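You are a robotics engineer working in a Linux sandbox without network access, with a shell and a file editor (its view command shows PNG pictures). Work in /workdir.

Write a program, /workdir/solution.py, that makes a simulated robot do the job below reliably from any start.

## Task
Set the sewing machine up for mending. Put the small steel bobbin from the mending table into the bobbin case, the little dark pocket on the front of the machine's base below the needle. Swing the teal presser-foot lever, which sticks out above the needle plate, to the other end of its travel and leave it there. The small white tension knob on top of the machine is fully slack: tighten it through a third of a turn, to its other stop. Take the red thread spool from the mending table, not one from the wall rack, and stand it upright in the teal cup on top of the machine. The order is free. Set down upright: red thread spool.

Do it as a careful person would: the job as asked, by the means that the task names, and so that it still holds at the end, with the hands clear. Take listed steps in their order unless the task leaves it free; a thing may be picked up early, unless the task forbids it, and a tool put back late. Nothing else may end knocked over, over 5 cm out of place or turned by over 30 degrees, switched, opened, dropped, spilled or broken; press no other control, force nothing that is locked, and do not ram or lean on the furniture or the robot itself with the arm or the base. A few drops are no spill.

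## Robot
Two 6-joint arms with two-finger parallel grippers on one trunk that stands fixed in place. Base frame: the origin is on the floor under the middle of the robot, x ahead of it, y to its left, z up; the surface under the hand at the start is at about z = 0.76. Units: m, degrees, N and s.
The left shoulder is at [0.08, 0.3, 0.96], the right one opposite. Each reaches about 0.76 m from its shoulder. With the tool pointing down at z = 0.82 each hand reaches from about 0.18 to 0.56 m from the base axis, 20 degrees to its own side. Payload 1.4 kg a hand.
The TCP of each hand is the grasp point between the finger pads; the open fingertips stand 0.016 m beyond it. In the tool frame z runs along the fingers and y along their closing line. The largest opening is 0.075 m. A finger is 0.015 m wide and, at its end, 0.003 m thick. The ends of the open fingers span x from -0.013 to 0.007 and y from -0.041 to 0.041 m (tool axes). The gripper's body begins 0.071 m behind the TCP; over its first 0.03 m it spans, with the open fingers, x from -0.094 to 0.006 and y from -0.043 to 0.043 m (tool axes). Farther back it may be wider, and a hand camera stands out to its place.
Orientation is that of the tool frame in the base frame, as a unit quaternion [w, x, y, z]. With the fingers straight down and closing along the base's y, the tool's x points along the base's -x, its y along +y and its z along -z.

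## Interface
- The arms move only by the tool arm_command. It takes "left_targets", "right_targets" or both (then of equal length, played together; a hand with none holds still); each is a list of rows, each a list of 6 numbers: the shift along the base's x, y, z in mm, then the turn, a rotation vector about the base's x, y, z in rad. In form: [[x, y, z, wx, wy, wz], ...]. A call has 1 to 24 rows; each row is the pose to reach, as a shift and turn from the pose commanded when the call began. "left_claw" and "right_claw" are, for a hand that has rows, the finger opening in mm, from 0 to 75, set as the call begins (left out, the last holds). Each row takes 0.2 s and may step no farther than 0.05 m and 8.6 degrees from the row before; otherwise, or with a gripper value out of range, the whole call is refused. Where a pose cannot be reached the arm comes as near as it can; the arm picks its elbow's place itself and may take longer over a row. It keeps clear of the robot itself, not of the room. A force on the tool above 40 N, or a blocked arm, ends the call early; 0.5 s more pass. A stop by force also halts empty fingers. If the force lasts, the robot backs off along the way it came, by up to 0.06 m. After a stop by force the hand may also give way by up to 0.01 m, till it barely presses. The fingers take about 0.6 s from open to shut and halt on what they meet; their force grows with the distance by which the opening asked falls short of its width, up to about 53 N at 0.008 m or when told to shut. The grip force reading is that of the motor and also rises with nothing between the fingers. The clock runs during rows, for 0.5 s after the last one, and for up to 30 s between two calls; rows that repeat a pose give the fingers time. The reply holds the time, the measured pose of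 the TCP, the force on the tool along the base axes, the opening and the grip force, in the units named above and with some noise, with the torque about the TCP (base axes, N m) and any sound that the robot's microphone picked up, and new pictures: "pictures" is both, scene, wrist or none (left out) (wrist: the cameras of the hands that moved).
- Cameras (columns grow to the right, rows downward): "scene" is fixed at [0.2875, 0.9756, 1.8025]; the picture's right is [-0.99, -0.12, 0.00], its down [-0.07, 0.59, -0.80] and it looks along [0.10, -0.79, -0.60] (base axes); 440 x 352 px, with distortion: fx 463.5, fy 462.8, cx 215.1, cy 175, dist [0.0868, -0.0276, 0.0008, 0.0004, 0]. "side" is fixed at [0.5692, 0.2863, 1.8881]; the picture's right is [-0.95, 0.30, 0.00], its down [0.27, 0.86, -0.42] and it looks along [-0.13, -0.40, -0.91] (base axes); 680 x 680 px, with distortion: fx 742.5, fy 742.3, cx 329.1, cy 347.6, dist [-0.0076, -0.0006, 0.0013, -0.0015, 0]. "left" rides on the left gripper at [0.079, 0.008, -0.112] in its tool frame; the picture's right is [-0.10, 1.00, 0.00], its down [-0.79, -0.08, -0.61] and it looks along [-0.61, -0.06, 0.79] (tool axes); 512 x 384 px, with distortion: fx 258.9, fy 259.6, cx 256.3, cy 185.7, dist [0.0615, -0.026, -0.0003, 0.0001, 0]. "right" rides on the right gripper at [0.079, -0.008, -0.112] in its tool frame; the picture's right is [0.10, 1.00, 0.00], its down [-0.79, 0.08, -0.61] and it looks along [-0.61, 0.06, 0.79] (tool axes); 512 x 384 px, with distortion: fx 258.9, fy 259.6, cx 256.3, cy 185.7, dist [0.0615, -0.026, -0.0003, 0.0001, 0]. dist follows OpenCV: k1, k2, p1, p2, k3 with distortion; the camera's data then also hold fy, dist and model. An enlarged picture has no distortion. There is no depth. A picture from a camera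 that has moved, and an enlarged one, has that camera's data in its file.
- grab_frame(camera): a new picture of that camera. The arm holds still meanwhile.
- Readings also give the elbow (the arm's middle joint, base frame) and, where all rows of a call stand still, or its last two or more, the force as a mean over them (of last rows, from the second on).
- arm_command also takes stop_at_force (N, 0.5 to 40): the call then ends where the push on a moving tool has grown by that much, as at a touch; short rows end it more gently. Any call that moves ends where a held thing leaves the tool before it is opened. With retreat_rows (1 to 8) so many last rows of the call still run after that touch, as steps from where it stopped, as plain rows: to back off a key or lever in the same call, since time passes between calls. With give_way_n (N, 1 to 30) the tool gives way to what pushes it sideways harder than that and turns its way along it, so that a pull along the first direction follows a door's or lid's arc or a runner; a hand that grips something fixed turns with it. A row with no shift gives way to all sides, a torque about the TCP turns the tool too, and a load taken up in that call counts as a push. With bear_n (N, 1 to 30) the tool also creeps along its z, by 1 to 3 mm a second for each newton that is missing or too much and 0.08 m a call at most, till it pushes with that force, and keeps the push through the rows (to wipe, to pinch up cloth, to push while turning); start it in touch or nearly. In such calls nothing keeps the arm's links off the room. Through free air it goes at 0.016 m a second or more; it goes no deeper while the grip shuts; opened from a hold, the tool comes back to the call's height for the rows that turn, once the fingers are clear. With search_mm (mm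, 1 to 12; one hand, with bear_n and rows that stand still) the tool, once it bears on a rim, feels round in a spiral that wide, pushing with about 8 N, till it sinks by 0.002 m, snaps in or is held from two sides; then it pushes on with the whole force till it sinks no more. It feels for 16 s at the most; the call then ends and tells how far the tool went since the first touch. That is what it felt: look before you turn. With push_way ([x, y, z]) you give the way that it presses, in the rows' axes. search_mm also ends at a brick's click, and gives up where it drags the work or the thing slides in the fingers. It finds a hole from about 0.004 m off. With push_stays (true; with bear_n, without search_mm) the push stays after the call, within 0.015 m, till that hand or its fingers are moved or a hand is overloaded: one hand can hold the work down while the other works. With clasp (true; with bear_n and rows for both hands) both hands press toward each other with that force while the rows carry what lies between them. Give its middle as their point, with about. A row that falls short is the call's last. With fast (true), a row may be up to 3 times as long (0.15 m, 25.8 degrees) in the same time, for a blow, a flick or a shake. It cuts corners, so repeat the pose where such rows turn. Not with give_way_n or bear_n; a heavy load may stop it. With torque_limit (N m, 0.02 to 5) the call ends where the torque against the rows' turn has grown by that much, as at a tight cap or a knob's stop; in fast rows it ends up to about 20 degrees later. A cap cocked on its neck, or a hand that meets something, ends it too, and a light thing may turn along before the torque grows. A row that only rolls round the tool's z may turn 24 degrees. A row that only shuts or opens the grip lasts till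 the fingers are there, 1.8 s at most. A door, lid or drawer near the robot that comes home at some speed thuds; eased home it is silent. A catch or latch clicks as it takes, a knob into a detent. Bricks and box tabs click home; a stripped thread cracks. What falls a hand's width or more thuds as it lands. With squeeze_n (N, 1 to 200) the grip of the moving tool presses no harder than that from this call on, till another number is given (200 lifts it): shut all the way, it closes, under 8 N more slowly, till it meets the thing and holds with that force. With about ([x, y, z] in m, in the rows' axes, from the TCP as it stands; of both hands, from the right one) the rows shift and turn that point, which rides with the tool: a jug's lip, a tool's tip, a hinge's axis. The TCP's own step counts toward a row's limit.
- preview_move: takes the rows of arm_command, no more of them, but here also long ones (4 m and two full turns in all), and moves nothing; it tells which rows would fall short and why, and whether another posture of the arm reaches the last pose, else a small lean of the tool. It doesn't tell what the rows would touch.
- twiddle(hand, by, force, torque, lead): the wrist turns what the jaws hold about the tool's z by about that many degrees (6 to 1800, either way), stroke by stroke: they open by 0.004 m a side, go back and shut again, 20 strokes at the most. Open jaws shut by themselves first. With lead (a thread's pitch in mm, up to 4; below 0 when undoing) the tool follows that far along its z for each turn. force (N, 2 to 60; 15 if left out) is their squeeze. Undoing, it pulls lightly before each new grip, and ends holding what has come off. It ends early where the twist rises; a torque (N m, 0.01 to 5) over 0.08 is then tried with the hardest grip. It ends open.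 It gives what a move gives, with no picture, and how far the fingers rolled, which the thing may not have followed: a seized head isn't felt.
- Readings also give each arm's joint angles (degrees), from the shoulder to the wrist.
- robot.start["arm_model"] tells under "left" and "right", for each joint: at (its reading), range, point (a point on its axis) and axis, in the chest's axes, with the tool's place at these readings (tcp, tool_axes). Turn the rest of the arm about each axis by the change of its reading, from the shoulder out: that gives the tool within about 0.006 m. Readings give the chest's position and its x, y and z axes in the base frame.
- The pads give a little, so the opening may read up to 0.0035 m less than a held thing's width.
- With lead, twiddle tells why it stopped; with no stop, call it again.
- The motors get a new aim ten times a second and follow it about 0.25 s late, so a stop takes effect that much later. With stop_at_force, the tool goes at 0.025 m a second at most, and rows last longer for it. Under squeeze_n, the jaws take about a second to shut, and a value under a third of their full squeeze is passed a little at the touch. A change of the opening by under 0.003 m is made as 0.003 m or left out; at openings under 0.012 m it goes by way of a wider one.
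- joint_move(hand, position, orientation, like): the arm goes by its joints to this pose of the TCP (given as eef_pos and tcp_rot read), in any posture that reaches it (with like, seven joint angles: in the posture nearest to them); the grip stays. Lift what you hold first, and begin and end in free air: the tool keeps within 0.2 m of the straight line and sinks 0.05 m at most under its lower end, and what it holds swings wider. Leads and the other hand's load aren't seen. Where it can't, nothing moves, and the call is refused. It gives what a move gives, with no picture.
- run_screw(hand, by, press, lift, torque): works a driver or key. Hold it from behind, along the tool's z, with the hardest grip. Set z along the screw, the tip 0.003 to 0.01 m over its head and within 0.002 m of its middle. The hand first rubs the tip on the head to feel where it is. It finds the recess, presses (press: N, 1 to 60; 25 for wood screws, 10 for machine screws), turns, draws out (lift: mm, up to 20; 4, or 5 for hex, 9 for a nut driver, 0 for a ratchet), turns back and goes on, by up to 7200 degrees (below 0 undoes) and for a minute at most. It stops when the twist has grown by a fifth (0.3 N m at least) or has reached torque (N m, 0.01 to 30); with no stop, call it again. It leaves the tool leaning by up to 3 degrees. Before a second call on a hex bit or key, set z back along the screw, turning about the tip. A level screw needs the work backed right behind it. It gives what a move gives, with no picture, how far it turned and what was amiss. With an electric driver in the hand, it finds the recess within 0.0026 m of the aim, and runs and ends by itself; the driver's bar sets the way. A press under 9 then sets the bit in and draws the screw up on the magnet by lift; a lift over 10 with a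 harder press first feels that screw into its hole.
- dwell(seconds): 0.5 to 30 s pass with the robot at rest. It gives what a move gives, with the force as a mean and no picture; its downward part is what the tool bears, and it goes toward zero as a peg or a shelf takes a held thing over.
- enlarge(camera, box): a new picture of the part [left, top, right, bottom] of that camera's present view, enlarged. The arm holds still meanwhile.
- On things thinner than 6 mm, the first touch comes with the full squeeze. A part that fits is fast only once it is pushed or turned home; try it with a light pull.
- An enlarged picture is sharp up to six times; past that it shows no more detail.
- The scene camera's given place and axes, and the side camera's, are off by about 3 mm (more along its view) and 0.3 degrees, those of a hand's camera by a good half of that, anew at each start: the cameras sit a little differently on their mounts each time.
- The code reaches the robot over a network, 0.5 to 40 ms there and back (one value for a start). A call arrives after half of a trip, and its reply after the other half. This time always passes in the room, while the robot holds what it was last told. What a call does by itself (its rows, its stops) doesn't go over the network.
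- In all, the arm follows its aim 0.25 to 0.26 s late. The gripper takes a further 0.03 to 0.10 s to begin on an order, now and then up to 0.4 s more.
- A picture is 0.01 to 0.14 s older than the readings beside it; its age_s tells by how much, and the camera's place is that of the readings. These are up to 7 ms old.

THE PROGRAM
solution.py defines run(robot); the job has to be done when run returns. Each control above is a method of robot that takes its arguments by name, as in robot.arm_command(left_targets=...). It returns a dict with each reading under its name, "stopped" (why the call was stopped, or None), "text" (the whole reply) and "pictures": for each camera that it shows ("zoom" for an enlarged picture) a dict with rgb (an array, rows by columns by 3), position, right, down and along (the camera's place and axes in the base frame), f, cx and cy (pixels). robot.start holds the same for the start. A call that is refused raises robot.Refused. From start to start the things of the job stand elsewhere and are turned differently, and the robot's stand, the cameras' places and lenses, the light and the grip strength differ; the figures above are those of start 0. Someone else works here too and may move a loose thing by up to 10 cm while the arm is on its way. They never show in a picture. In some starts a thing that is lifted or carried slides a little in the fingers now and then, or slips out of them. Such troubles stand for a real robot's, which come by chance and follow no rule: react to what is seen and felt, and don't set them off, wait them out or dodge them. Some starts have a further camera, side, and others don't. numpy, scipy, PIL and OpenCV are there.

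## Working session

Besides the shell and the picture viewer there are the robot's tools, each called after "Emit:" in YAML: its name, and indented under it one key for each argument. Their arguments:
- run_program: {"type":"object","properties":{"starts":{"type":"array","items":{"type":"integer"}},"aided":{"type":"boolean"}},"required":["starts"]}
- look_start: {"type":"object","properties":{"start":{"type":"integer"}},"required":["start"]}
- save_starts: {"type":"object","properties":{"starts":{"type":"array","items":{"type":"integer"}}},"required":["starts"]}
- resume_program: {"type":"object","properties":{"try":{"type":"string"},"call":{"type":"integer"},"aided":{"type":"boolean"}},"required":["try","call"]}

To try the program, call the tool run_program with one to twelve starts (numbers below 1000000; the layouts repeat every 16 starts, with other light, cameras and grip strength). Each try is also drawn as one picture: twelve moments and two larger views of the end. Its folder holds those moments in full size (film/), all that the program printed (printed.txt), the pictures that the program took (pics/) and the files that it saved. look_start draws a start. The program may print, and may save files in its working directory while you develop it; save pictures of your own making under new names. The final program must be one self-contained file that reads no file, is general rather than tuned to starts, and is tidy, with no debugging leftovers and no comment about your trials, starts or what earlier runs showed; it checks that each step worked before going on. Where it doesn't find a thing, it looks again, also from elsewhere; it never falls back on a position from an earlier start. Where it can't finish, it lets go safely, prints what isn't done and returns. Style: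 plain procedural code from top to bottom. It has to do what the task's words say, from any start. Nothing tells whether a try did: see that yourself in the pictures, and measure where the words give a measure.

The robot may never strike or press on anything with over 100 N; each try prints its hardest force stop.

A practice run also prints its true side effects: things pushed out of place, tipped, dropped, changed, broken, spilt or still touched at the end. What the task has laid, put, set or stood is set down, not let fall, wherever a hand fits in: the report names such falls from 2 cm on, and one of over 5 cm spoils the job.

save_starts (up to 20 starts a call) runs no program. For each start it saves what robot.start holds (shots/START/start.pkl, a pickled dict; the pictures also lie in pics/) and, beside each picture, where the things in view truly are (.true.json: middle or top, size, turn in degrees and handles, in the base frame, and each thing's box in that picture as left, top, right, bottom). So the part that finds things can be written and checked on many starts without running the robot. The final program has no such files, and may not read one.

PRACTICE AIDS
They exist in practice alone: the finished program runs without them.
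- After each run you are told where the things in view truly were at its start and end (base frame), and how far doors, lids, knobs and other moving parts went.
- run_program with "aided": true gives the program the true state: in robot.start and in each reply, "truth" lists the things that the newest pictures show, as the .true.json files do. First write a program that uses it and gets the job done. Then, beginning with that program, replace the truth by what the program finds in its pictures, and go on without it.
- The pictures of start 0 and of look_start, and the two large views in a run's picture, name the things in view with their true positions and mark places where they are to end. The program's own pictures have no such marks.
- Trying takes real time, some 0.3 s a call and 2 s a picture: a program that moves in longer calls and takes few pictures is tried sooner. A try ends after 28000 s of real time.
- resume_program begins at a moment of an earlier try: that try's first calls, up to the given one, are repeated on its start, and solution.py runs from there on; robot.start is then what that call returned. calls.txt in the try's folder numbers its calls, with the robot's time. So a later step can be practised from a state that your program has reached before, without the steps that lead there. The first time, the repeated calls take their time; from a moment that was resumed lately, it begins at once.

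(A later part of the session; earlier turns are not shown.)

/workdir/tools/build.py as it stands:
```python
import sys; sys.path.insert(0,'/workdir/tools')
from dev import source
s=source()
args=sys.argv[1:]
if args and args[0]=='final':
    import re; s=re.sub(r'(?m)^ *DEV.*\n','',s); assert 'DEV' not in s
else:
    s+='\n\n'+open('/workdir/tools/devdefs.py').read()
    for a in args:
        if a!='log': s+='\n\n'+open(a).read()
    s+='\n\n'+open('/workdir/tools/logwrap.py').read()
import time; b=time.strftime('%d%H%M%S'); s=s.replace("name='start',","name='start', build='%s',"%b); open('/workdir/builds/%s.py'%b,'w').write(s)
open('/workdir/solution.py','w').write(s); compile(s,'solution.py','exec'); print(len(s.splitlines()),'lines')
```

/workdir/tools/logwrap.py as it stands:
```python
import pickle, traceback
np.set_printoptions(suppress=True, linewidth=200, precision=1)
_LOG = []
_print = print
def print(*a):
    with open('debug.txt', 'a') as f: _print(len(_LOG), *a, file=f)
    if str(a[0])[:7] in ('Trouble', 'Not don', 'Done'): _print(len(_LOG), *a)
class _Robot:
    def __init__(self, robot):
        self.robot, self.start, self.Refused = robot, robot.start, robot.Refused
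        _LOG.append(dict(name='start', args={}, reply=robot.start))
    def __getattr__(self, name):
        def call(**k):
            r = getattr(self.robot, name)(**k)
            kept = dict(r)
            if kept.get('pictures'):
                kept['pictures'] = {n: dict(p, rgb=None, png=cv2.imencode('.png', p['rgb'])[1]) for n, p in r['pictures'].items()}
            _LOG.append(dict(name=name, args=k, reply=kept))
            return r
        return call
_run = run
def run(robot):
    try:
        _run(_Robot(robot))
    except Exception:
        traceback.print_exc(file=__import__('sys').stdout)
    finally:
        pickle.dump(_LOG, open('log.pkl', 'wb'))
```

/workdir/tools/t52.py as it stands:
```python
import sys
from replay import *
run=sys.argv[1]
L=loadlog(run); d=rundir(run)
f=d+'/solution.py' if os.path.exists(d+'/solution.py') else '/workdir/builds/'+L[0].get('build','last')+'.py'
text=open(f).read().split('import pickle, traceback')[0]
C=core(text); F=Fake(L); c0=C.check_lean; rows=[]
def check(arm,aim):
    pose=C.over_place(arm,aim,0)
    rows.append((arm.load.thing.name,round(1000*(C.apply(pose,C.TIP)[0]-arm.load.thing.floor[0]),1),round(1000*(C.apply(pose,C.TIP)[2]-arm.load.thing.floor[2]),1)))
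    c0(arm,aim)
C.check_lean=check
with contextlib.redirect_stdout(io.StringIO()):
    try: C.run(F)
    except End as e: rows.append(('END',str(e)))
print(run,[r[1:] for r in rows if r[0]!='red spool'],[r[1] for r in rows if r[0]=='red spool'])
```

Emit:
run_program:
  starts: [81932,106]

```text
start 81932: the program ran to its end; ended at 325 s after 239 calls; force stops 0; side effects: none; picture: runs/033_start81932/film.png
truly, at the start (base frame, m): wound bobbin middle [0.411, 0.115, 0.766], turned 37.0 degrees; sewing machine bobbin case top [0.543, 0.146, 0.792], turned -90.0 degrees; sewing machine foot lever middle [0.589, 0.102, 0.948], turned to 0.0 degrees (shut 0.0, open 35.0); sewing machine tension dial middle [0.658, 0.06, 1.06], turned to 0.0 degrees (shut 0.0, open 120.0); red thread spool middle [0.388, -0.142, 0.787], turned -60.0 degrees; sewing machine spool cup top [0.668, -0.09, 1.052], turned -90.0 degrees; white thread spool middle [0.458, -0.29, 0.787], turned 0.0 degrees; blue thread spool middle [0.448, -0.25, 0.787], turned 0.0 degrees; denim patch middle [0.447, 0.343, 0.761], its own corners [[0.488, 0.266, 0.761], [0.513, 0.392, 0.761], [0.408, 0.419, 0.761], [0.384, 0.293, 0.761]], 100% lying open; bobbin winder button middle [0.56, -0.42, 0.797], slid to -0.0 (shut 0.0, open 0.003); sewing machine power switch middle [0.556, -0.15, 0.796], turned to -0.0 degrees (shut 0.0, open 20.0); bobbin winder spindle middle [0.6, -0.38, 0.8], turned to -0.0 degrees (shut 0.0, open 360.0); bobbin winder middle [0.588, -0.42, 0.788], turned -90.0 degrees; sewing machine stitch dial middle [0.581, -0.125, 0.9], turned to 0.0 degrees (shut 0.0, open 120.0); sewing machine start button middle [0.604, 0.148, 0.94], slid to -0.0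 (shut 0.0, open 0.003); sewing machine hand wheel middle [0.658, -0.202, 1.0], turned to -0.0 degrees (shut 0.0, open 360.0)
truly, at the end (base frame, m): wound bobbin middle [0.542, 0.146, 0.8], turned 55.0 degrees; sewing machine bobbin case top [0.543, 0.146, 0.792], turned -90.0 degrees; sewing machine foot lever middle [0.6, 0.102, 0.914], turned to 35.0 degrees (shut 0.0, open 35.0); sewing machine tension dial middle [0.658, 0.06, 1.06], turned to 120.0 degrees (shut 0.0, open 120.0); red thread spool middle [0.67, -0.09, 1.081], turned 10.0 degrees; sewing machine spool cup top [0.668, -0.09, 1.052], turned -90.0 degrees; white thread spool middle [0.458, -0.29, 0.787], turned 0.0 degrees; blue thread spool middle [0.448, -0.25, 0.787], turned 0.0 degrees; denim patch middle [0.447, 0.343, 0.761], its own corners [[0.488, 0.266, 0.761], [0.513, 0.392, 0.761], [0.408, 0.419, 0.761], [0.384, 0.293, 0.761]], 100% lying open; sewing machine stitch dial middle [0.581, -0.125, 0.9], turned to 0.0 degrees (shut 0.0, open 120.0); sewing machine start button middle [0.604, 0.148, 0.94], slid to -0.0 (shut 0.0, open 0.003); bobbin winder button middle [0.56, -0.42, 0.797], slid to -0.0 (shut 0.0, open 0.003); sewing machine power switch middle [0.556, -0.15, 0.796], turned to -0.0 degrees (shut 0.0, open 20.0); sewing machine hand wheel middle [0.658, -0.202, 1.0], turned to 0.0 degrees (shut 0.0, open 360.0); bobbin winder spindle middle [0.6, -0.38, 0.8], turned to -0.0 degrees (shut 0.0, open 360.0); sewing machine needle bar middle [0.636, 0.146, 0.914], slid to -0.0 (shut 0.0, open 0.024)
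truly, parts that move: sewing machine foot lever turns from 0 (shut) to 35 (open) degrees: 0 at the start, 0 to 35 on the way, 35 at the end; sewing machine tension dial turns from 0 (shut) to 120 (open) degrees: 0 at the start, 0 to 120 on the way, 120 at the end; bobbin winder button slides from 0 (shut) to 3 (open) mm: -0 at the start, -0 to -0 on the way, -0 at the end; sewing machine power switch turns from 0 (shut) to 20 (open) degrees: -0 at the start, -0 to -0 on the way, -0 at the end; bobbin winder spindle turns from 0 (shut) to 360 (open) degrees: -0 at the start, -0 to -0 on the way, -0 at the end; sewing machine stitch dial turns from 0 (shut) to 120 (open) degrees: 0 at the start, 0 to 0 on the way, 0 at the end; sewing machine start button slides from 0 (shut) to 3 (open) mm: -0 at the start, -0 to -0 on the way, -0 at the end; sewing machine hand wheel turns from 0 (shut) to 360 (open) degrees: -0 at the start, -0 to -0 on the way, 0 at the end
84 Trouble: the red spool is no longer where it was
169 Trouble: the bobbin sits badly in the fingers

start 106: the program ran to its end; ended at 248 s after 175 calls; force stops 0; side effects: none; picture: runs/033_start106/film.png
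truly, at the start (base frame, m): wound bobbin middle [0.477, 0.0, 0.766], turned -108.0 degrees; sewing machine bobbin case top [0.543, 0.046, 0.792], turned -90.0 degrees; sewing machine foot lever middle [0.589, 0.002, 0.948], turned to 0.0 degrees (shut 0.0, open 35.0); sewing machine tension dial middle [0.658, -0.04, 1.06], turned to 0.0 degrees (shut 0.0, open 120.0); red thread spool middle [0.449, -0.145, 0.787], turned 145.0 degrees; sewing machine spool cup top [0.668, -0.19, 1.052], turned -90.0 degrees; blue thread spool middle [0.448, -0.35, 0.787], turned 0.0 degrees; denim patch middle [0.447, 0.243, 0.761], its own corners [[0.488, 0.166, 0.761], [0.513, 0.292, 0.761], [0.408, 0.319, 0.761], [0.384, 0.193, 0.761]], 100% lying open; white thread spool middle [0.458, -0.39, 0.787], turned 0.0 degrees; sewing machine power switch middle [0.556, -0.25, 0.796], turned to -0.0 degrees (shut 0.0, open 20.0); sewing machine stitch dial middle [0.581, -0.225, 0.9], turned to 0.0 degrees (shut 0.0, open 120.0); bobbin winder spindle middle [0.6, -0.48, 0.8], turned to -0.0 degrees (shut 0.0, open 360.0); bobbin winder button middle [0.56, -0.52, 0.797], slid to -0.0 (shut 0.0, open 0.003); sewing machine hand wheel middle [0.658, -0.302, 1.0], turned to -0.0 degrees (shut 0.0, open 360.0); bobbin winder middle [0.588, -0.52, 0.788], turned -90.0 degrees; sewing machine middle [0.633, -0.1, 0.916], turned -90.0 degrees
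truly, at the end (base frame, m): wound bobbin middle [0.541, 0.048, 0.8], turned -97.0 degrees; sewing machine bobbin case top [0.543, 0.046, 0.792], turned -90.0 degrees; sewing machine foot lever middle [0.6, 0.002, 0.914], turned to 35.0 degrees (shut 0.0, open 35.0); sewing machine tension dial middle [0.658, -0.04, 1.06], turned to 120.0 degrees (shut 0.0, open 120.0); red thread spool middle [0.67, -0.191, 1.081], turned 133.0 degrees; sewing machine spool cup top [0.668, -0.19, 1.052], turned -90.0 degrees; blue thread spool middle [0.448, -0.35, 0.787], turned 0.0 degrees; white thread spool middle [0.458, -0.39, 0.787], turned 0.0 degrees; denim patch middle [0.447, 0.243, 0.761], its own corners [[0.488, 0.166, 0.761], [0.513, 0.292, 0.761], [0.408, 0.319, 0.761], [0.384, 0.193, 0.761]], 100% lying open; sewing machine stitch dial middle [0.581, -0.225, 0.9], turned to 0.0 degrees (shut 0.0, open 120.0); sewing machine power switch middle [0.556, -0.25, 0.796], turned to -0.0 degrees (shut 0.0, open 20.0); sewing machine hand wheel middle [0.658, -0.302, 1.0], turned to -0.0 degrees (shut 0.0, open 360.0); bobbin winder button middle [0.56, -0.52, 0.797], slid to -0.0 (shut 0.0, open 0.003); sewing machine start button middle [0.604, 0.048, 0.94], slid to -0.0 (shut 0.0, open 0.003); bobbin winder spindle middle [0.6, -0.48, 0.8], turned to -0.0 degrees (shut 0.0, open 360.0); sewing machine middle [0.633, -0.1, 0.916], turned -90.0 degrees
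truly, parts that move: sewing machine foot lever turns from 0 (shut) to 35 (open) degrees: 0 at the start, 0 to 35 on the way, 35 at the end; sewing machine tension dial turns from 0 (shut) to 120 (open) degrees: 0 at the start, 0 to 120 on the way, 120 at the end; sewing machine power switch turns from 0 (shut) to 20 (open) degrees: -0 at the start, -0 to -0 on the way, -0 at the end; sewing machine stitch dial turns from 0 (shut) to 120 (open) degrees: 0 at the start, 0 to 0 on the way, 0 at the end; bobbin winder spindle turns from 0 (shut) to 360 (open) degrees: -0 at the start, -0 to -0 on the way, -0 at the end; bobbin winder button slides from 0 (shut) to 3 (open) mm: -0 at the start, -0 to -0 on the way, -0 at the end; sewing machine hand wheel turns from 0 (shut) to 360 (open) degrees: -0 at the start, -0 to -0 on the way, -0 at the end; sewing machine needle bar slides from 0 (shut) to 24 (open) mm: -0 at the start, -0 to -0 on the way, -0 at the end
```

```bash
cd /workdir && for r in 033_start81932 033_start106; do echo == $r; grep -n "gap 0.01\|Trouble\|seated\|put down\|Done" runs/$r/debug.txt | cut -c1-130; done; cd tools; sed -i 's/C.check_lean/C.check_hold/g' t52.py; for r in 033_start81932 033_start106; do echo $r; done | OMP_NUM_THREADS=1 timeout 300 xargs -P2 -n1 python3 t52.py 2>&1 | sed 's/np.float64//g' | cut -c1-220; cd ..; python3 tools/build.py final; cp solution.py tmp/final_b.py; md5sum solution.py; diff solution.py tmp/final_a.py | wc -l; awk 'length>120' solution.py | wc -l; python3 -m pyflakes solution.py 2>&1 | head
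```

```text
== 033_start81932
18:84 Trouble: the red spool is no longer where it was
37:129   seated [ 0.1 -0.5 -0.7  0.  -0.   0. ] 84 0.94 0.7
46:165    gripped foot [-130.1  -31.5  -34. ] tilt 0 gap 0.0168
48:168    lifted foot [-129.9  -32.7  -11.3] tilt 0 gap 0.0168
49:169 Trouble: the bobbin sits badly in the fingers
52:174   put down (-0.27, np.float64(0.11761123475746828), 0) -39.01810633872485 48.0 0.41232457626883434
53:179    table foot [-164.2  -28.5  -33.5] tilt 0 gap 0.0168
60:202    gripped foot [-164.3  -26.8  -34. ] tilt 0 gap 0.0171
62:205    lifted foot [-162.1  -27.7  -11.5] tilt 2 gap 0.0171
64:209    near foot [-78.9   3.6  38.2] tilt 2 gap 0.0171
66:212    near foot [-48.4   2.8  38.7] tilt 2 gap 0.0171
68:215    hover foot [-0.8  0.3 28.1] tilt 2 gap 0.0168
70:218    hover foot [ 0.3  0.6 16.9] tilt 1 gap 0.0168
71:218    settled foot [ 0.3  0.6 16.9] tilt 1 gap 0.0168
73:221    down foot [ 0.4 -0.   9.7] tilt 0 gap 0.0168
74:226   seated [-0.2  0.2  0.1  0.  -0.1 -0. ] 65 1.0 0.2
76:240 Done: the machine is set up.
== 033_start106
28:93   seated [-0.5 -1.  -0.6  0.1 -0.7  0. ] 101 0.95 1.1
44:134    gripped foot [-65.9 -46.4 -34. ] tilt 0 gap 0.0195
46:137    lifted foot [-67.2 -44.4 -15.8] tilt 1 gap 0.0195
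48:141    near foot [-78.6   1.3  38.2] tilt 0 gap 0.0195
50:144    near foot [-48.2   3.1  38.9] tilt 0 gap 0.0195
52:147    hover foot [-1.9  1.  30.2] tilt 0 gap 0.0195
54:150    hover foot [-1.4  0.  16.4] tilt 0 gap 0.0195
55:154    settled foot [-0.3 -0.5 16.3] tilt 1 gap 0.0195
57:157    down foot [-1.4  1.4 12.3] tilt 0 gap 0.0195
58:162   seated [-1.1  1.6 -0.   0.  -0.3 -0. ] 65 0.98 0.7
60:176 Done: the machine is set up.
033_start106 [((6.4), (2.3)), ((6.2), (2.4)), ((6.3), (2.1))] [(5.0), (5.3), (5.3)]
033_start81932 [((9.3), (4.0)), ((2.1), (4.5)), ((1.1), (4.7)), ((1.5), (5.8))] [(5.3), (6.9), (6.8)]
1341 lines
6624aebb1fdd45ede6a81dbfa929caa4  solution.py
27
0
python3.13: No module named pyflakes
```

Emit:
run_program:
  starts: [122884,133125,143366,153607,163848,174089,184330,194571]
  aided: false

```text
start 122884: the program ran to its end; ended at 254 s after 178 calls; force stops 0; side effects: none; picture: runs/034_start122884/film.png
truly, at the start (base frame, m): wound bobbin middle [0.468, -0.094, 0.766], turned -4.0 degrees; sewing machine bobbin case top [0.543, 0.046, 0.792], turned -90.0 degrees; sewing machine foot lever middle [0.589, 0.002, 0.948], turned to 0.0 degrees (shut 0.0, open 35.0); sewing machine tension dial middle [0.658, -0.04, 1.06], turned to 0.0 degrees (shut 0.0, open 120.0); red thread spool middle [0.463, -0.252, 0.787], turned 27.0 degrees; sewing machine spool cup top [0.668, -0.19, 1.052], turned -90.0 degrees; blue thread spool middle [0.448, -0.35, 0.787], turned 0.0 degrees; white thread spool middle [0.458, -0.39, 0.787], turned 0.0 degrees; denim patch middle [0.447, 0.243, 0.761], its own corners [[0.488, 0.166, 0.761], [0.513, 0.292, 0.761], [0.408, 0.319, 0.761], [0.384, 0.193, 0.761]], 100%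 lying open; sewing machine power switch middle [0.556, -0.25, 0.796], turned to -0.0 degrees (shut 0.0, open 20.0); sewing machine stitch dial middle [0.581, -0.225, 0.9], turned to 0.0 degrees (shut 0.0, open 120.0); bobbin winder spindle middle [0.6, -0.48, 0.8], turned to -0.0 degrees (shut 0.0, open 360.0); sewing machine hand wheel middle [0.658, -0.302, 1.0], turned to -0.0 degrees (shut 0.0, open 360.0); bobbin winder button middle [0.56, -0.52, 0.797], slid to -0.0 (shut 0.0, open 0.003); bobbin winder middle [0.588, -0.52, 0.788], turned -90.0 degrees; sewing machine middle [0.633, -0.1, 0.916], turned -90.0 degrees
truly, at the end (base frame, m): wound bobbin middle [0.543, 0.047, 0.8], turned 37.0 degrees; sewing machine bobbin case top [0.543, 0.046, 0.792], turned -90.0 degrees; sewing machine foot lever middle [0.6, 0.002, 0.914], turned to 35.0 degrees (shut 0.0, open 35.0); sewing machine tension dial middle [0.658, -0.04, 1.06], turned to 120.0 degrees (shut 0.0, open 120.0); red thread spool middle [0.67, -0.191, 1.081], turned 35.0 degrees; sewing machine spool cup top [0.668, -0.19, 1.052], turned -90.0 degrees; blue thread spool middle [0.448, -0.35, 0.787], turned 0.0 degrees; white thread spool middle [0.458, -0.39, 0.787], turned 0.0 degrees; sewing machine stitch dial middle [0.581, -0.225, 0.9], turned to 0.0 degrees (shut 0.0, open 120.0); denim patch middle [0.447, 0.243, 0.761], its own corners [[0.488, 0.166, 0.761], [0.513, 0.292, 0.761], [0.408, 0.319, 0.761], [0.384, 0.193, 0.761]], 100% lying open; sewing machine power switch middle [0.556, -0.25, 0.796], turned to -0.0 degrees (shut 0.0, open 20.0); sewing machine hand wheel middle [0.658, -0.302, 1.0], turned to 0.0 degrees (shut 0.0, open 360.0); bobbin winder button middle [0.56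, -0.52, 0.797], slid to -0.0 (shut 0.0, open 0.003); bobbin winder spindle middle [0.6, -0.48, 0.8], turned to -0.0 degrees (shut 0.0, open 360.0); sewing machine start button middle [0.604, 0.048, 0.94], slid to -0.0 (shut 0.0, open 0.003); sewing machine middle [0.633, -0.1, 0.916], turned -90.0 degrees
truly, parts that move: sewing machine foot lever turns from 0 (shut) to 35 (open) degrees: 0 at the start, 0 to 35 on the way, 35 at the end; sewing machine tension dial turns from 0 (shut) to 120 (open) degrees: 0 at the start, 0 to 120 on the way, 120 at the end; sewing machine power switch turns from 0 (shut) to 20 (open) degrees: -0 at the start, -0 to -0 on the way, -0 at the end; sewing machine stitch dial turns from 0 (shut) to 120 (open) degrees: 0 at the start, 0 to 0 on the way, 0 at the end; bobbin winder spindle turns from 0 (shut) to 360 (open) degrees: -0 at the start, -0 to -0 on the way, -0 at the end; sewing machine hand wheel turns from 0 (shut) to 360 (open) degrees: -0 at the start, -0 to -0 on the way, 0 at the end; bobbin winder button slides from 0 (shut) to 3 (open) mm: -0 at the start, -0 to -0 on the way, -0 at the end; sewing machine start button slides from 0 (shut) to 3 (open) mm: -0 at the start, -0 to -0 on the way, -0 at the end
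Done: the machine is set up.

start 133125: the program ran to its end; ended at 242 s after 170 calls; force stops 0; side effects: none; picture: runs/034_start133125/film.png
truly, at the start (base frame, m): wound bobbin middle [0.367, 0.032, 0.766], turned -172.0 degrees; sewing machine bobbin case top [0.493, 0.096, 0.792], turned -90.0 degrees; sewing machine foot lever middle [0.539, 0.052, 0.948], turned to 0.0 degrees (shut 0.0, open 35.0); sewing machine tension dial middle [0.608, 0.01, 1.06], turned to 0.0 degrees (shut 0.0, open 120.0); red thread spool middle [0.295, -0.113, 0.787], turned -155.0 degrees; sewing machine spool cup top [0.618, -0.14, 1.052], turned -90.0 degrees; blue thread spool middle [0.398, -0.3, 0.787], turned 0.0 degrees; white thread spool middle [0.408, -0.34, 0.787], turned 0.0 degrees; denim patch middle [0.397, 0.293, 0.761], its own corners [[0.438, 0.216, 0.761], [0.463, 0.342, 0.761], [0.358, 0.369, 0.761], [0.334, 0.243, 0.761]], 100% lying open; sewing machine power switch middle [0.506, -0.2, 0.796], turned to -0.0 degrees (shut 0.0, open 20.0); sewing machine stitch dial middle [0.531, -0.175, 0.9], turned to 0.0 degrees (shut 0.0, open 120.0); bobbin winder spindle middle [0.55, -0.43, 0.8], turned to -0.0 degrees (shut 0.0, open 360.0); bobbin winder button middle [0.51, -0.47, 0.797], slid to -0.0 (shut 0.0, open 0.003); bobbin winder middle [0.538, -0.47, 0.788], turned -90.0 degrees; sewing machine hand wheel middle [0.608, -0.252, 1.0], turned to -0.0 degrees (shut 0.0, open 360.0); sewing machine middle [0.583, -0.05, 0.916], turned -90.0 degrees
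truly, at the end (base frame, m): wound bobbin middle [0.491, 0.097, 0.8], turned -125.0 degrees; sewing machine bobbin case top [0.493, 0.096, 0.792], turned -90.0 degrees; sewing machine foot lever middle [0.55, 0.052, 0.914], turned to 35.0 degrees (shut 0.0, open 35.0); sewing machine tension dial middle [0.608, 0.01, 1.06], turned to 120.0 degrees (shut 0.0, open 120.0); red thread spool middle [0.62, -0.14, 1.081], turned 143.0 degrees; sewing machine spool cup top [0.618, -0.14, 1.052], turned -90.0 degrees; blue thread spool middle [0.398, -0.3, 0.787], turned 0.0 degrees; white thread spool middle [0.408, -0.34, 0.787], turned 0.0 degrees; sewing machine stitch dial middle [0.531, -0.175, 0.9], turned to 0.0 degrees (shut 0.0, open 120.0); sewing machine hand wheel middle [0.608, -0.252, 1.0], turned to -0.0 degrees (shut 0.0, open 360.0); sewing machine power switch middle [0.506, -0.2, 0.796], turned to -0.0 degrees (shut 0.0, open 20.0); denim patch middle [0.397, 0.293, 0.761], its own corners [[0.438, 0.216, 0.761], [0.463, 0.342, 0.761], [0.358, 0.369, 0.761], [0.334, 0.243, 0.761]], 100% lying open; bobbin winder button middle [0.51, -0.47, 0.797], slid to -0.0 (shut 0.0, open 0.003); bobbin winder spindle middle [0.55, -0.43, 0.8], turned to -0.0 degrees (shut 0.0, open 360.0); bobbin winder middle [0.538, -0.47, 0.788], turned -90.0 degrees; sewing machine middle [0.583, -0.05, 0.916], turned -90.0 degrees
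truly, parts that move: sewing machine foot lever turns from 0 (shut) to 35 (open) degrees: 0 at the start, 0 to 35 on the way, 35 at the end; sewing machine tension dial turns from 0 (shut) to 120 (open) degrees: 0 at the start, 0 to 120 on the way, 120 at the end; sewing machine power switch turns from 0 (shut) to 20 (open) degrees: -0 at the start, -0 to -0 on the way, -0 at the end; sewing machine stitch dial turns from 0 (shut) to 120 (open) degrees: 0 at the start, 0 to 0 on the way, 0 at the end; bobbin winder spindle turns from 0 (shut) to 360 (open) degrees: -0 at the start, -0 to -0 on the way, -0 at the end; bobbin winder button slides from 0 (shut) to 3 (open) mm: -0 at the start, -0 to -0 on the way, -0 at the end; sewing machine hand wheel turns from 0 (shut) to 360 (open) degrees: -0 at the start, -0 to -0 on the way, -0 at the end; sewing machine start button slides from 0 (shut) to 3 (open) mm: -0 at the start, -0 to -0 on the way, -0 at the end
Done: the machine is set up.

start 143366: the program ran to its end; ended at 267 s after 192 calls; force stops 0; side effects: none; picture: runs/034_start143366/film.png
truly, at the start (base frame, m): wound bobbin middle [0.472, 0.004, 0.766], turned 135.0 degrees; sewing machine bobbin case top [0.543, 0.096, 0.792], turned -90.0 degrees; sewing machine foot lever middle [0.589, 0.052, 0.948], turned to 0.0 degrees (shut 0.0, open 35.0); sewing machine tension dial middle [0.658, 0.01, 1.06], turned to 0.0 degrees (shut 0.0, open 120.0); red thread spool middle [0.447, -0.111, 0.787], turned 175.0 degrees; sewing machine spool cup top [0.668, -0.14, 1.052], turned -90.0 degrees; blue thread spool middle [0.448, -0.3, 0.787], turned 0.0 degrees; white thread spool middle [0.458, -0.34, 0.787], turned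 0.0 degrees; denim patch middle [0.447, 0.293, 0.761], its own corners [[0.488, 0.216, 0.761], [0.513, 0.342, 0.761], [0.408, 0.369, 0.761], [0.384, 0.243, 0.761]], 100% lying open; sewing machine power switch middle [0.556, -0.2, 0.796], turned to -0.0 degrees (shut 0.0, open 20.0); sewing machine stitch dial middle [0.581, -0.175, 0.9], turned to 0.0 degrees (shut 0.0, open 120.0); bobbin winder button middle [0.56, -0.47, 0.797], slid to -0.0 (shut 0.0, open 0.003); bobbin winder spindle middle [0.6, -0.43, 0.8], turned to -0.0 degrees (shut 0.0, open 360.0); bobbin winder middle [0.588, -0.47, 0.788], turned -90.0 degrees; sewing machine hand wheel middle [0.658, -0.252, 1.0], turned to -0.0 degrees (shut 0.0, open 360.0); sewing machine start button middle [0.604, 0.098, 0.94], slid to -0.0 (shut 0.0, open 0.003)
truly, at the end (base frame, m): wound bobbin middle [0.544, 0.099, 0.8], turned 175.0 degrees; sewing machine bobbin case top [0.543, 0.096, 0.792], turned -90.0 degrees; sewing machine foot lever middle [0.6, 0.052, 0.914], turned to 35.0 degrees (shut 0.0, open 35.0); sewing machine tension dial middle [0.658, 0.01, 1.06], turned to 120.0 degrees (shut 0.0, open 120.0); red thread spool middle [0.671, -0.141, 1.081], turned 162.0 degrees; sewing machine spool cup top [0.668, -0.14, 1.052], turned -90.0 degrees; blue thread spool middle [0.448, -0.3, 0.787], turned 0.0 degrees; white thread spool middle [0.458, -0.34, 0.787], turned 0.0 degrees; denim patch middle [0.447, 0.293, 0.761], its own corners [[0.488, 0.216, 0.761], [0.513, 0.342, 0.761], [0.408, 0.369, 0.761], [0.384, 0.243, 0.761]], 100% lying open; sewing machine stitch dial middle [0.581, -0.175, 0.9], turned to 0.0 degrees (shut 0.0, open 120.0); sewing machine power switch middle [0.556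, -0.2, 0.796], turned to -0.0 degrees (shut 0.0, open 20.0); sewing machine hand wheel middle [0.658, -0.252, 1.0], turned to -0.0 degrees (shut 0.0, open 360.0); sewing machine start button middle [0.604, 0.098, 0.94], slid to -0.0 (shut 0.0, open 0.003); bobbin winder button middle [0.56, -0.47, 0.797], slid to -0.0 (shut 0.0, open 0.003); bobbin winder spindle middle [0.6, -0.43, 0.8], turned to -0.0 degrees (shut 0.0, open 360.0); bobbin winder middle [0.588, -0.47, 0.788], turned -90.0 degrees
truly, parts that move: sewing machine foot lever turns from 0 (shut) to 35 (open) degrees: 0 at the start, 0 to 35 on the way, 35 at the end; sewing machine tension dial turns from 0 (shut) to 120 (open) degrees: 0 at the start, 0 to 120 on the way, 120 at the end; sewing machine power switch turns from 0 (shut) to 20 (open) degrees: -0 at the start, -0 to -0 on the way, -0 at the end; sewing machine stitch dial turns from 0 (shut) to 120 (open) degrees: 0 at the start, 0 to 0 on the way, 0 at the end; bobbin winder button slides from 0 (shut) to 3 (open) mm: -0 at the start, -0 to -0 on the way, -0 at the end; bobbin winder spindle turns from 0 (shut) to 360 (open) degrees: -0 at the start, -0 to -0 on the way, -0 at the end; sewing machine hand wheel turns from 0 (shut) to 360 (open) degrees: -0 at the start, -0 to -0 on the way, -0 at the end; sewing machine start button slides from 0 (shut) to 3 (open) mm: -0 at the start, -0 to -0 on the way, -0 at the end
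Done: the machine is set up.

start 153607: the program ran to its end; ended at 241 s after 176 calls; force stops 0; side effects: none; picture: runs/034_start153607/film.png
truly, at the start (base frame, m): wound bobbin middle [0.362, 0.004, 0.766], turned 137.0 degrees; sewing machine bobbin case top [0.493, 0.096, 0.792], turned -90.0 degrees; sewing machine foot lever middle [0.539, 0.052, 0.948], turned to 0.0 degrees (shut 0.0, open 35.0); sewing machine tension dial middle [0.608, 0.01, 1.06], turned to 0.0 degrees (shut 0.0, open 120.0); red thread spool middle [0.319, -0.13, 0.787], turned -34.0 degrees; sewing machine spool cup top [0.618, -0.14, 1.052], turned -90.0 degrees; blue thread spool middle [0.398, -0.3, 0.787], turned 0.0 degrees; white thread spool middle [0.408, -0.34, 0.787], turned 0.0 degrees; denim patch middle [0.397, 0.293, 0.761], its own corners [[0.438, 0.216, 0.761], [0.463, 0.342, 0.761], [0.358, 0.369, 0.761], [0.334, 0.243, 0.761]], 100% lying open; sewing machine power switch middle [0.506, -0.2, 0.796], turned to -0.0 degrees (shut 0.0, open 20.0); sewing machine stitch dial middle [0.531, -0.175, 0.9], turned to 0.0 degrees (shut 0.0, open 120.0); bobbin winder spindle middle [0.55, -0.43, 0.8], turned to -0.0 degrees (shut 0.0, open 360.0); bobbin winder button middle [0.51, -0.47, 0.797], slid to -0.0 (shut 0.0, open 0.003); sewing machine hand wheel middle [0.608, -0.252, 1.0], turned to -0.0 degrees (shut 0.0, open 360.0); bobbin winder middle [0.538, -0.47, 0.788], turned -90.0 degrees; sewing machine middle [0.583, -0.05, 0.916], turned -90.0 degrees
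truly, at the end (base frame, m): wound bobbin middle [0.492, 0.098, 0.8], turned 176.0 degrees; sewing machine bobbin case top [0.493, 0.096, 0.792], turned -90.0 degrees; sewing machine foot lever middle [0.55, 0.052, 0.914], turned to 35.0 degrees (shut 0.0, open 35.0); sewing machine tension dial middle [0.608, 0.01, 1.06], turned to 120.0 degrees (shut 0.0, open 120.0); red thread spool middle [0.619, -0.14, 1.081], turned -75.0 degrees; sewing machine spool cup top [0.618, -0.14, 1.052], turned -90.0 degrees; blue thread spool middle [0.398, -0.3, 0.787], turned 0.0 degrees; white thread spool middle [0.408, -0.34, 0.787], turned 0.0 degrees; sewing machine stitch dial middle [0.531, -0.175, 0.9], turned to 0.0 degrees (shut 0.0, open 120.0); sewing machine hand wheel middle [0.608, -0.252, 1.0], turned to 0.0 degrees (shut 0.0, open 360.0); sewing machine power switch middle [0.506, -0.2, 0.796], turned to -0.0 degrees (shut 0.0, open 20.0); denim patch middle [0.397, 0.293, 0.761], its own corners [[0.438, 0.216, 0.761], [0.463, 0.342, 0.761], [0.358, 0.369, 0.761], [0.334, 0.243, 0.761]], 100% lying open; bobbin winder button middle [0.51, -0.47, 0.797], slid to -0.0 (shut 0.0, open 0.003); bobbin winder spindle middle [0.55, -0.43, 0.8], turned to -0.0 degrees (shut 0.0, open 360.0); bobbin winder middle [0.538, -0.47, 0.788], turned -90.0 degrees; sewing machine middle [0.583, -0.05, 0.916], turned -90.0 degrees
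truly, parts that move: sewing machine foot lever turns from 0 (shut) to 35 (open) degrees: 0 at the start, 0 to 35 on the way, 35 at the end; sewing machine tension dial turns from 0 (shut) to 120 (open) degrees: 0 at the start, 0 to 120 on the way, 120 at the end; sewing machine power switch turns from 0 (shut) to 20 (open) degrees: -0 at the start, -0 to -0 on the way, -0 at the end; sewing machine stitch dial turns from 0 (shut) to 120 (open) degrees: 0 at the start, 0 to 0 on the way, 0 at the end; bobbin winder spindle turns from 0 (shut) to 360 (open) degrees: -0 at the start, -0 to -0 on the way, -0 at the end; bobbin winder button slides from 0 (shut) to 3 (open) mm: -0 at the start, -0 to -0 on the way, -0 at the end; sewing machine hand wheel turns from 0 (shut) to 360 (open) degrees: -0 at the start, -0 to -0 on the way, 0 at the end; sewing machine start button slides from 0 (shut) to 3 (open) mm: -0 at the start, -0 to -0 on the way, -0 at the end
Done: the machine is set up.

start 163848: the program ran to its end; ended at 270 s after 197 calls; force stops 0; side effects: none; picture: runs/034_start163848/film.png
truly, at the start (base frame, m): wound bobbin middle [0.395, -0.038, 0.766], turned -174.0 degrees; sewing machine bobbin case top [0.493, 0.096, 0.792], turned -90.0 degrees; sewing machine foot lever middle [0.539, 0.052, 0.948], turned to 0.0 degrees (shut 0.0, open 35.0); sewing machine tension dial middle [0.608, 0.01, 1.06], turned to 0.0 degrees (shut 0.0, open 120.0); red thread spool middle [0.431, -0.202, 0.787], turned 71.0 degrees; sewing machine spool cup top [0.618, -0.14, 1.052], turned -90.0 degrees; blue thread spool middle [0.398, -0.3, 0.787], turned 0.0 degrees; white thread spool middle [0.408, -0.34, 0.787], turned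 0.0 degrees; denim patch middle [0.397, 0.293, 0.761], its own corners [[0.438, 0.216, 0.761], [0.463, 0.342, 0.761], [0.358, 0.369, 0.761], [0.334, 0.243, 0.761]], 100% lying open; sewing machine power switch middle [0.506, -0.2, 0.796], turned to -0.0 degrees (shut 0.0, open 20.0); sewing machine stitch dial middle [0.531, -0.175, 0.9], turned to 0.0 degrees (shut 0.0, open 120.0); bobbin winder spindle middle [0.55, -0.43, 0.8], turned to -0.0 degrees (shut 0.0, open 360.0); bobbin winder button middle [0.51, -0.47, 0.797], slid to -0.0 (shut 0.0, open 0.003); bobbin winder middle [0.538, -0.47, 0.788], turned -90.0 degrees; sewing machine hand wheel middle [0.608, -0.252, 1.0], turned to -0.0 degrees (shut 0.0, open 360.0); sewing machine middle [0.583, -0.05, 0.916], turned -90.0 degrees
truly, at the end (base frame, m): wound bobbin middle [0.492, 0.094, 0.8], turned -128.0 degrees; sewing machine bobbin case top [0.493, 0.096, 0.792], turned -90.0 degrees; sewing machine foot lever middle [0.55, 0.052, 0.914], turned to 35.0 degrees (shut 0.0, open 35.0); sewing machine tension dial middle [0.608, 0.01, 1.06], turned to 120.0 degrees (shut 0.0, open 120.0); red thread spool middle [0.619, -0.141, 1.081], turned 46.0 degrees; sewing machine spool cup top [0.618, -0.14, 1.052], turned -90.0 degrees; blue thread spool middle [0.398, -0.3, 0.787], turned 0.0 degrees; white thread spool middle [0.408, -0.34, 0.787], turned 0.0 degrees; sewing machine stitch dial middle [0.531, -0.175, 0.9], turned to 0.0 degrees (shut 0.0, open 120.0); sewing machine hand wheel middle [0.608, -0.252, 1.0], turned to -0.0 degrees (shut 0.0, open 360.0); sewing machine power switch middle [0.506, -0.2, 0.796], turned to -0.0 degrees (shut 0.0, open 20.0); denim patch middle [0.397, 0.293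, 0.761], its own corners [[0.438, 0.216, 0.761], [0.463, 0.342, 0.761], [0.358, 0.369, 0.761], [0.334, 0.243, 0.761]], 100% lying open; bobbin winder button middle [0.51, -0.47, 0.797], slid to -0.0 (shut 0.0, open 0.003); bobbin winder spindle middle [0.55, -0.43, 0.8], turned to -0.0 degrees (shut 0.0, open 360.0); bobbin winder middle [0.538, -0.47, 0.788], turned -90.0 degrees; sewing machine middle [0.583, -0.05, 0.916], turned -90.0 degrees
truly, parts that move: sewing machine foot lever turns from 0 (shut) to 35 (open) degrees: 0 at the start, 0 to 35 on the way, 35 at the end; sewing machine tension dial turns from 0 (shut) to 120 (open) degrees: 0 at the start, 0 to 120 on the way, 120 at the end; sewing machine power switch turns from 0 (shut) to 20 (open) degrees: -0 at the start, -0 to -0 on the way, -0 at the end; sewing machine stitch dial turns from 0 (shut) to 120 (open) degrees: 0 at the start, 0 to 0 on the way, 0 at the end; bobbin winder spindle turns from 0 (shut) to 360 (open) degrees: -0 at the start, -0 to -0 on the way, -0 at the end; bobbin winder button slides from 0 (shut) to 3 (open) mm: -0 at the start, -0 to -0 on the way, -0 at the end; sewing machine hand wheel turns from 0 (shut) to 360 (open) degrees: -0 at the start, -0 to -0 on the way, -0 at the end; sewing machine start button slides from 0 (shut) to 3 (open) mm: -0 at the start, -0 to -0 on the way, -0 at the end
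Trouble: the red spool is no longer where it was
Done: the machine is set up.

start 174089: the program ran to its end; ended at 247 s after 179 calls; force stops 0; side effects: none; picture: runs/034_start174089/film.png
truly, at the start (base frame, m): wound bobbin middle [0.457, 0.002, 0.766], turned 68.0 degrees; sewing machine bobbin case top [0.543, 0.096, 0.792], turned -90.0 degrees; sewing machine foot lever middle [0.589, 0.052, 0.948], turned to 0.0 degrees (shut 0.0, open 35.0); sewing machine tension dial middle [0.658, 0.01, 1.06], turned to 0.0 degrees (shut 0.0, open 120.0); red thread spool middle [0.453, -0.121, 0.787], turned -126.0 degrees; sewing machine spool cup top [0.668, -0.14, 1.052], turned -90.0 degrees; blue thread spool middle [0.448, -0.3, 0.787], turned 0.0 degrees; white thread spool middle [0.458, -0.34, 0.787], turned 0.0 degrees; denim patch middle [0.447, 0.293, 0.761], its own corners [[0.488, 0.216, 0.761], [0.513, 0.342, 0.761], [0.408, 0.369, 0.761], [0.384, 0.243, 0.761]], 100% lying open; sewing machine power switch middle [0.556, -0.2, 0.796], turned to -0.0 degrees (shut 0.0, open 20.0); sewing machine stitch dial middle [0.581, -0.175, 0.9], turned to 0.0 degrees (shut 0.0, open 120.0); bobbin winder button middle [0.56, -0.47, 0.797], slid to -0.0 (shut 0.0, open 0.003); bobbin winder middle [0.588, -0.47, 0.788], turned -90.0 degrees; sewing machine hand wheel middle [0.658, -0.252, 1.0], turned to -0.0 degrees (shut 0.0, open 360.0); sewing machine start button middle [0.604, 0.098, 0.94], slid to -0.0 (shut 0.0, open 0.003); sewing machine needle bar middle [0.636, 0.096, 0.914], slid to -0.0 (shut 0.0, open 0.024)
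truly, at the end (base frame, m): wound bobbin middle [0.542, 0.095, 0.8], turned 102.0 degrees; sewing machine bobbin case top [0.543, 0.096, 0.792], turned -90.0 degrees; sewing machine foot lever middle [0.6, 0.052, 0.914], turned to 35.0 degrees (shut 0.0, open 35.0); sewing machine tension dial middle [0.658, 0.01, 1.06], turned to 120.0 degrees (shut 0.0, open 120.0); red thread spool middle [0.668, -0.139, 1.081], turned -135.0 degrees; sewing machine spool cup top [0.668, -0.14, 1.052], turned -90.0 degrees; blue thread spool middle [0.448, -0.3, 0.787], turned 0.0 degrees; white thread spool middle [0.458, -0.34, 0.787], turned 0.0 degrees; denim patch middle [0.447, 0.293, 0.761], its own corners [[0.488, 0.216, 0.761], [0.513, 0.342, 0.761], [0.408, 0.369, 0.761], [0.384, 0.243, 0.761]], 100% lying open; sewing machine stitch dial middle [0.581, -0.175, 0.9], turned to 0.0 degrees (shut 0.0, open 120.0); sewing machine power switch middle [0.556, -0.2, 0.796], turned to -0.0 degrees (shut 0.0, open 20.0); sewing machine hand wheel middle [0.658, -0.252, 1.0], turned to 0.0 degrees (shut 0.0, open 360.0); bobbin winder button middle [0.56, -0.47, 0.797], slid to -0.0 (shut 0.0, open 0.003); sewing machine start button middle [0.604, 0.098, 0.94], slid to -0.0 (shut 0.0, open 0.003); bobbin winder spindle middle [0.6, -0.43, 0.8], turned to -0.0 degrees (shut 0.0, open 360.0); bobbin winder middle [0.588, -0.47, 0.788], turned -90.0 degrees
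truly, parts that move: sewing machine foot lever turns from 0 (shut) to 35 (open) degrees: 0 at the start, 0 to 35 on the way, 35 at the end; sewing machine tension dial turns from 0 (shut) to 120 (open) degrees: 0 at the start, 0 to 120 on the way, 120 at the end; sewing machine power switch turns from 0 (shut) to 20 (open) degrees: -0 at the start, -0 to -0 on the way, -0 at the end; sewing machine stitch dial turns from 0 (shut) to 120 (open) degrees: 0 at the start, 0 to 0 on the way, 0 at the end; bobbin winder button slides from 0 (shut) to 3 (open) mm: -0 at the start, -0 to -0 on the way, -0 at the end; sewing machine hand wheel turns from 0 (shut) to 360 (open) degrees: -0 at the start, -0 to -0 on the way, 0 at the end; sewing machine start button slides from 0 (shut) to 3 (open) mm: -0 at the start, -0 to -0 on the way, -0 at the end; sewing machine needle bar slides from 0 (shut) to 24 (open) mm: -0 at the start, -0 to -0 on the way, -0 at the end
Done: the machine is set up.

start 184330: the program ran to its end; ended at 281 s after 196 calls; force stops 0; side effects: none; picture: runs/034_start184330/film.png
truly, at the start (base frame, m): wound bobbin middle [0.477, 0.0, 0.766], turned -108.0 degrees; sewing machine bobbin case top [0.543, 0.046, 0.792], turned -90.0 degrees; sewing machine foot lever middle [0.589, 0.002, 0.948], turned to 0.0 degrees (shut 0.0, open 35.0); sewing machine tension dial middle [0.658, -0.04, 1.06], turned to 0.0 degrees (shut 0.0, open 120.0); red thread spool middle [0.449, -0.145, 0.787], turned 145.0 degrees; sewing machine spool cup top [0.668, -0.19, 1.052], turned -90.0 degrees; blue thread spool middle [0.448, -0.35, 0.787], turned 0.0 degrees; white thread spool middle [0.458, -0.39, 0.787], turned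 0.0 degrees; denim patch middle [0.447, 0.243, 0.761], its own corners [[0.488, 0.166, 0.761], [0.513, 0.292, 0.761], [0.408, 0.319, 0.761], [0.384, 0.193, 0.761]], 100% lying open; sewing machine power switch middle [0.556, -0.25, 0.796], turned to -0.0 degrees (shut 0.0, open 20.0); sewing machine stitch dial middle [0.581, -0.225, 0.9], turned to 0.0 degrees (shut 0.0, open 120.0); bobbin winder spindle middle [0.6, -0.48, 0.8], turned to -0.0 degrees (shut 0.0, open 360.0); bobbin winder button middle [0.56, -0.52, 0.797], slid to -0.0 (shut 0.0, open 0.003); sewing machine hand wheel middle [0.658, -0.302, 1.0], turned to -0.0 degrees (shut 0.0, open 360.0); bobbin winder middle [0.588, -0.52, 0.788], turned -90.0 degrees; sewing machine middle [0.633, -0.1, 0.916], turned -90.0 degrees
truly, at the end (base frame, m): wound bobbin middle [0.539, 0.048, 0.8], turned -86.0 degrees; sewing machine bobbin case top [0.543, 0.046, 0.792], turned -90.0 degrees; sewing machine foot lever middle [0.6, 0.002, 0.914], turned to 35.0 degrees (shut 0.0, open 35.0); sewing machine tension dial middle [0.658, -0.04, 1.06], turned to 120.0 degrees (shut 0.0, open 120.0); red thread spool middle [0.671, -0.191, 1.081], turned 132.0 degrees; sewing machine spool cup top [0.668, -0.19, 1.052], turned -90.0 degrees; blue thread spool middle [0.448, -0.35, 0.787], turned 0.0 degrees; white thread spool middle [0.458, -0.39, 0.787], turned 0.0 degrees; denim patch middle [0.447, 0.243, 0.761], its own corners [[0.488, 0.166, 0.761], [0.513, 0.292, 0.761], [0.408, 0.319, 0.761], [0.384, 0.193, 0.761]], 100% lying open; sewing machine stitch dial middle [0.581, -0.225, 0.9], turned to 0.0 degrees (shut 0.0, open 120.0); sewing machine power switch middle [0.555, -0.25, 0.796], turned to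 -0.0 degrees (shut 0.0, open 20.0); sewing machine hand wheel middle [0.658, -0.302, 1.0], turned to -0.0 degrees (shut 0.0, open 360.0); sewing machine start button middle [0.604, 0.048, 0.94], slid to -0.0 (shut 0.0, open 0.003); bobbin winder button middle [0.56, -0.52, 0.797], slid to -0.0 (shut 0.0, open 0.003); bobbin winder spindle middle [0.6, -0.48, 0.8], turned to -0.0 degrees (shut 0.0, open 360.0); sewing machine middle [0.632, -0.1, 0.916], turned -90.0 degrees
truly, parts that move: sewing machine foot lever turns from 0 (shut) to 35 (open) degrees: 0 at the start, 0 to 35 on the way, 35 at the end; sewing machine tension dial turns from 0 (shut) to 120 (open) degrees: 0 at the start, 0 to 120 on the way, 120 at the end; sewing machine power switch turns from 0 (shut) to 20 (open) degrees: -0 at the start, -0 to -0 on the way, -0 at the end; sewing machine stitch dial turns from 0 (shut) to 120 (open) degrees: 0 at the start, 0 to 0 on the way, 0 at the end; bobbin winder spindle turns from 0 (shut) to 360 (open) degrees: -0 at the start, -0 to -0 on the way, -0 at the end; bobbin winder button slides from 0 (shut) to 3 (open) mm: -0 at the start, -0 to -0 on the way, -0 at the end; sewing machine hand wheel turns from 0 (shut) to 360 (open) degrees: -0 at the start, -0 to -0 on the way, -0 at the end; sewing machine start button slides from 0 (shut) to 3 (open) mm: -0 at the start, -0 to -0 on the way, -0 at the end
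Trouble: the right arm does not reach
Done: the machine is set up.

start 194571: the program ran to its end; ended at 241 s after 174 calls; force stops 0; side effects: none; picture: runs/034_start194571/film.png
truly, at the start (base frame, m): wound bobbin middle [0.361, 0.163, 0.766], turned 36.0 degrees; sewing machine bobbin case top [0.493, 0.146, 0.792], turned -90.0 degrees; sewing machine foot lever middle [0.539, 0.102, 0.948], turned to 0.0 degrees (shut 0.0, open 35.0); sewing machine tension dial middle [0.608, 0.06, 1.06], turned to 0.0 degrees (shut 0.0, open 120.0); red thread spool middle [0.309, -0.129, 0.787], turned 71.0 degrees; sewing machine spool cup top [0.618, -0.09, 1.052], turned -90.0 degrees; white thread spool middle [0.408, -0.29, 0.787], turned 0.0 degrees; blue thread spool middle [0.398, -0.25, 0.787], turned 0.0 degrees; denim patch middle [0.397, 0.343, 0.761], its own corners [[0.438, 0.266, 0.761], [0.463, 0.392, 0.761], [0.358, 0.419, 0.761], [0.334, 0.293, 0.761]], 100% lying open; bobbin winder button middle [0.51, -0.42, 0.797], slid to -0.0 (shut 0.0, open 0.003); sewing machine power switch middle [0.506, -0.15, 0.796], turned to -0.0 degrees (shut 0.0, open 20.0); bobbin winder middle [0.538, -0.42, 0.788], turned -90.0 degrees; sewing machine stitch dial middle [0.531, -0.125, 0.9], turned to 0.0 degrees (shut 0.0, open 120.0); sewing machine hand wheel middle [0.608, -0.202, 1.0], turned to -0.0 degrees (shut 0.0, open 360.0); sewing machine start button middle [0.554, 0.148, 0.94], slid to -0.0 (shut 0.0, open 0.003); sewing machine middle [0.583, 0.0, 0.916], turned -90.0 degrees
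truly, at the end (base frame, m): wound bobbin middle [0.492, 0.146, 0.8], turned 81.0 degrees; sewing machine bobbin case top [0.493, 0.146, 0.792], turned -90.0 degrees; sewing machine foot lever middle [0.55, 0.102, 0.914], turned to 35.0 degrees (shut 0.0, open 35.0); sewing machine tension dial middle [0.608, 0.06, 1.06], turned to 120.0 degrees (shut 0.0, open 120.0); red thread spool middle [0.618, -0.09, 1.081], turned 37.0 degrees; sewing machine spool cup top [0.618, -0.09, 1.052], turned -90.0 degrees; white thread spool middle [0.408, -0.29, 0.787], turned 0.0 degrees; blue thread spool middle [0.398, -0.25, 0.787], turned 0.0 degrees; sewing machine stitch dial middle [0.531, -0.125, 0.9], turned to 0.0 degrees (shut 0.0, open 120.0); denim patch middle [0.397, 0.343, 0.761], its own corners [[0.438, 0.266, 0.761], [0.463, 0.392, 0.761], [0.358, 0.419, 0.761], [0.334, 0.293, 0.761]], 100% lying open; sewing machine hand wheel middle [0.608, -0.202, 1.0], turned to -0.0 degrees (shut 0.0, open 360.0); bobbin winder button middle [0.51, -0.42, 0.797], slid to -0.0 (shut 0.0, open 0.003); bobbin winder spindle middle [0.55, -0.38, 0.8], turned to -0.0 degrees (shut 0.0, open 360.0); sewing machine power switch middle [0.506, -0.15, 0.796], turned to -0.0 degrees (shut 0.0, open 20.0); bobbin winder middle [0.538, -0.42, 0.788], turned -90.0 degrees; sewing machine start button middle [0.554, 0.148, 0.94], slid to -0.0 (shut 0.0, open 0.003)
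truly, parts that move: sewing machine foot lever turns from 0 (shut) to 35 (open) degrees: 0 at the start, 0 to 35 on the way, 35 at the end; sewing machine tension dial turns from 0 (shut) to 120 (open) degrees: 0 at the start, 0 to 120 on the way, 120 at the end; bobbin winder button slides from 0 (shut) to 3 (open) mm: -0 at the start, -0 to -0 on the way, -0 at the end; sewing machine power switch turns from 0 (shut) to 20 (open) degrees: -0 at the start, -0 to -0 on the way, -0 at the end; sewing machine stitch dial turns from 0 (shut) to 120 (open) degrees: 0 at the start, 0 to 0 on the way, 0 at the end; sewing machine hand wheel turns from 0 (shut) to 360 (open) degrees: -0 at the start, -0 to -0 on the way, -0 at the end; sewing machine start button slides from 0 (shut) to 3 (open) mm: -0 at the start, -0 to -0 on the way, -0 at the end; sewing machine needle bar slides from 0 (shut) to 24 (open) mm: -0 at the start, -0 to -0 on the way, -0 at the end
Done: the machine is set up.
```

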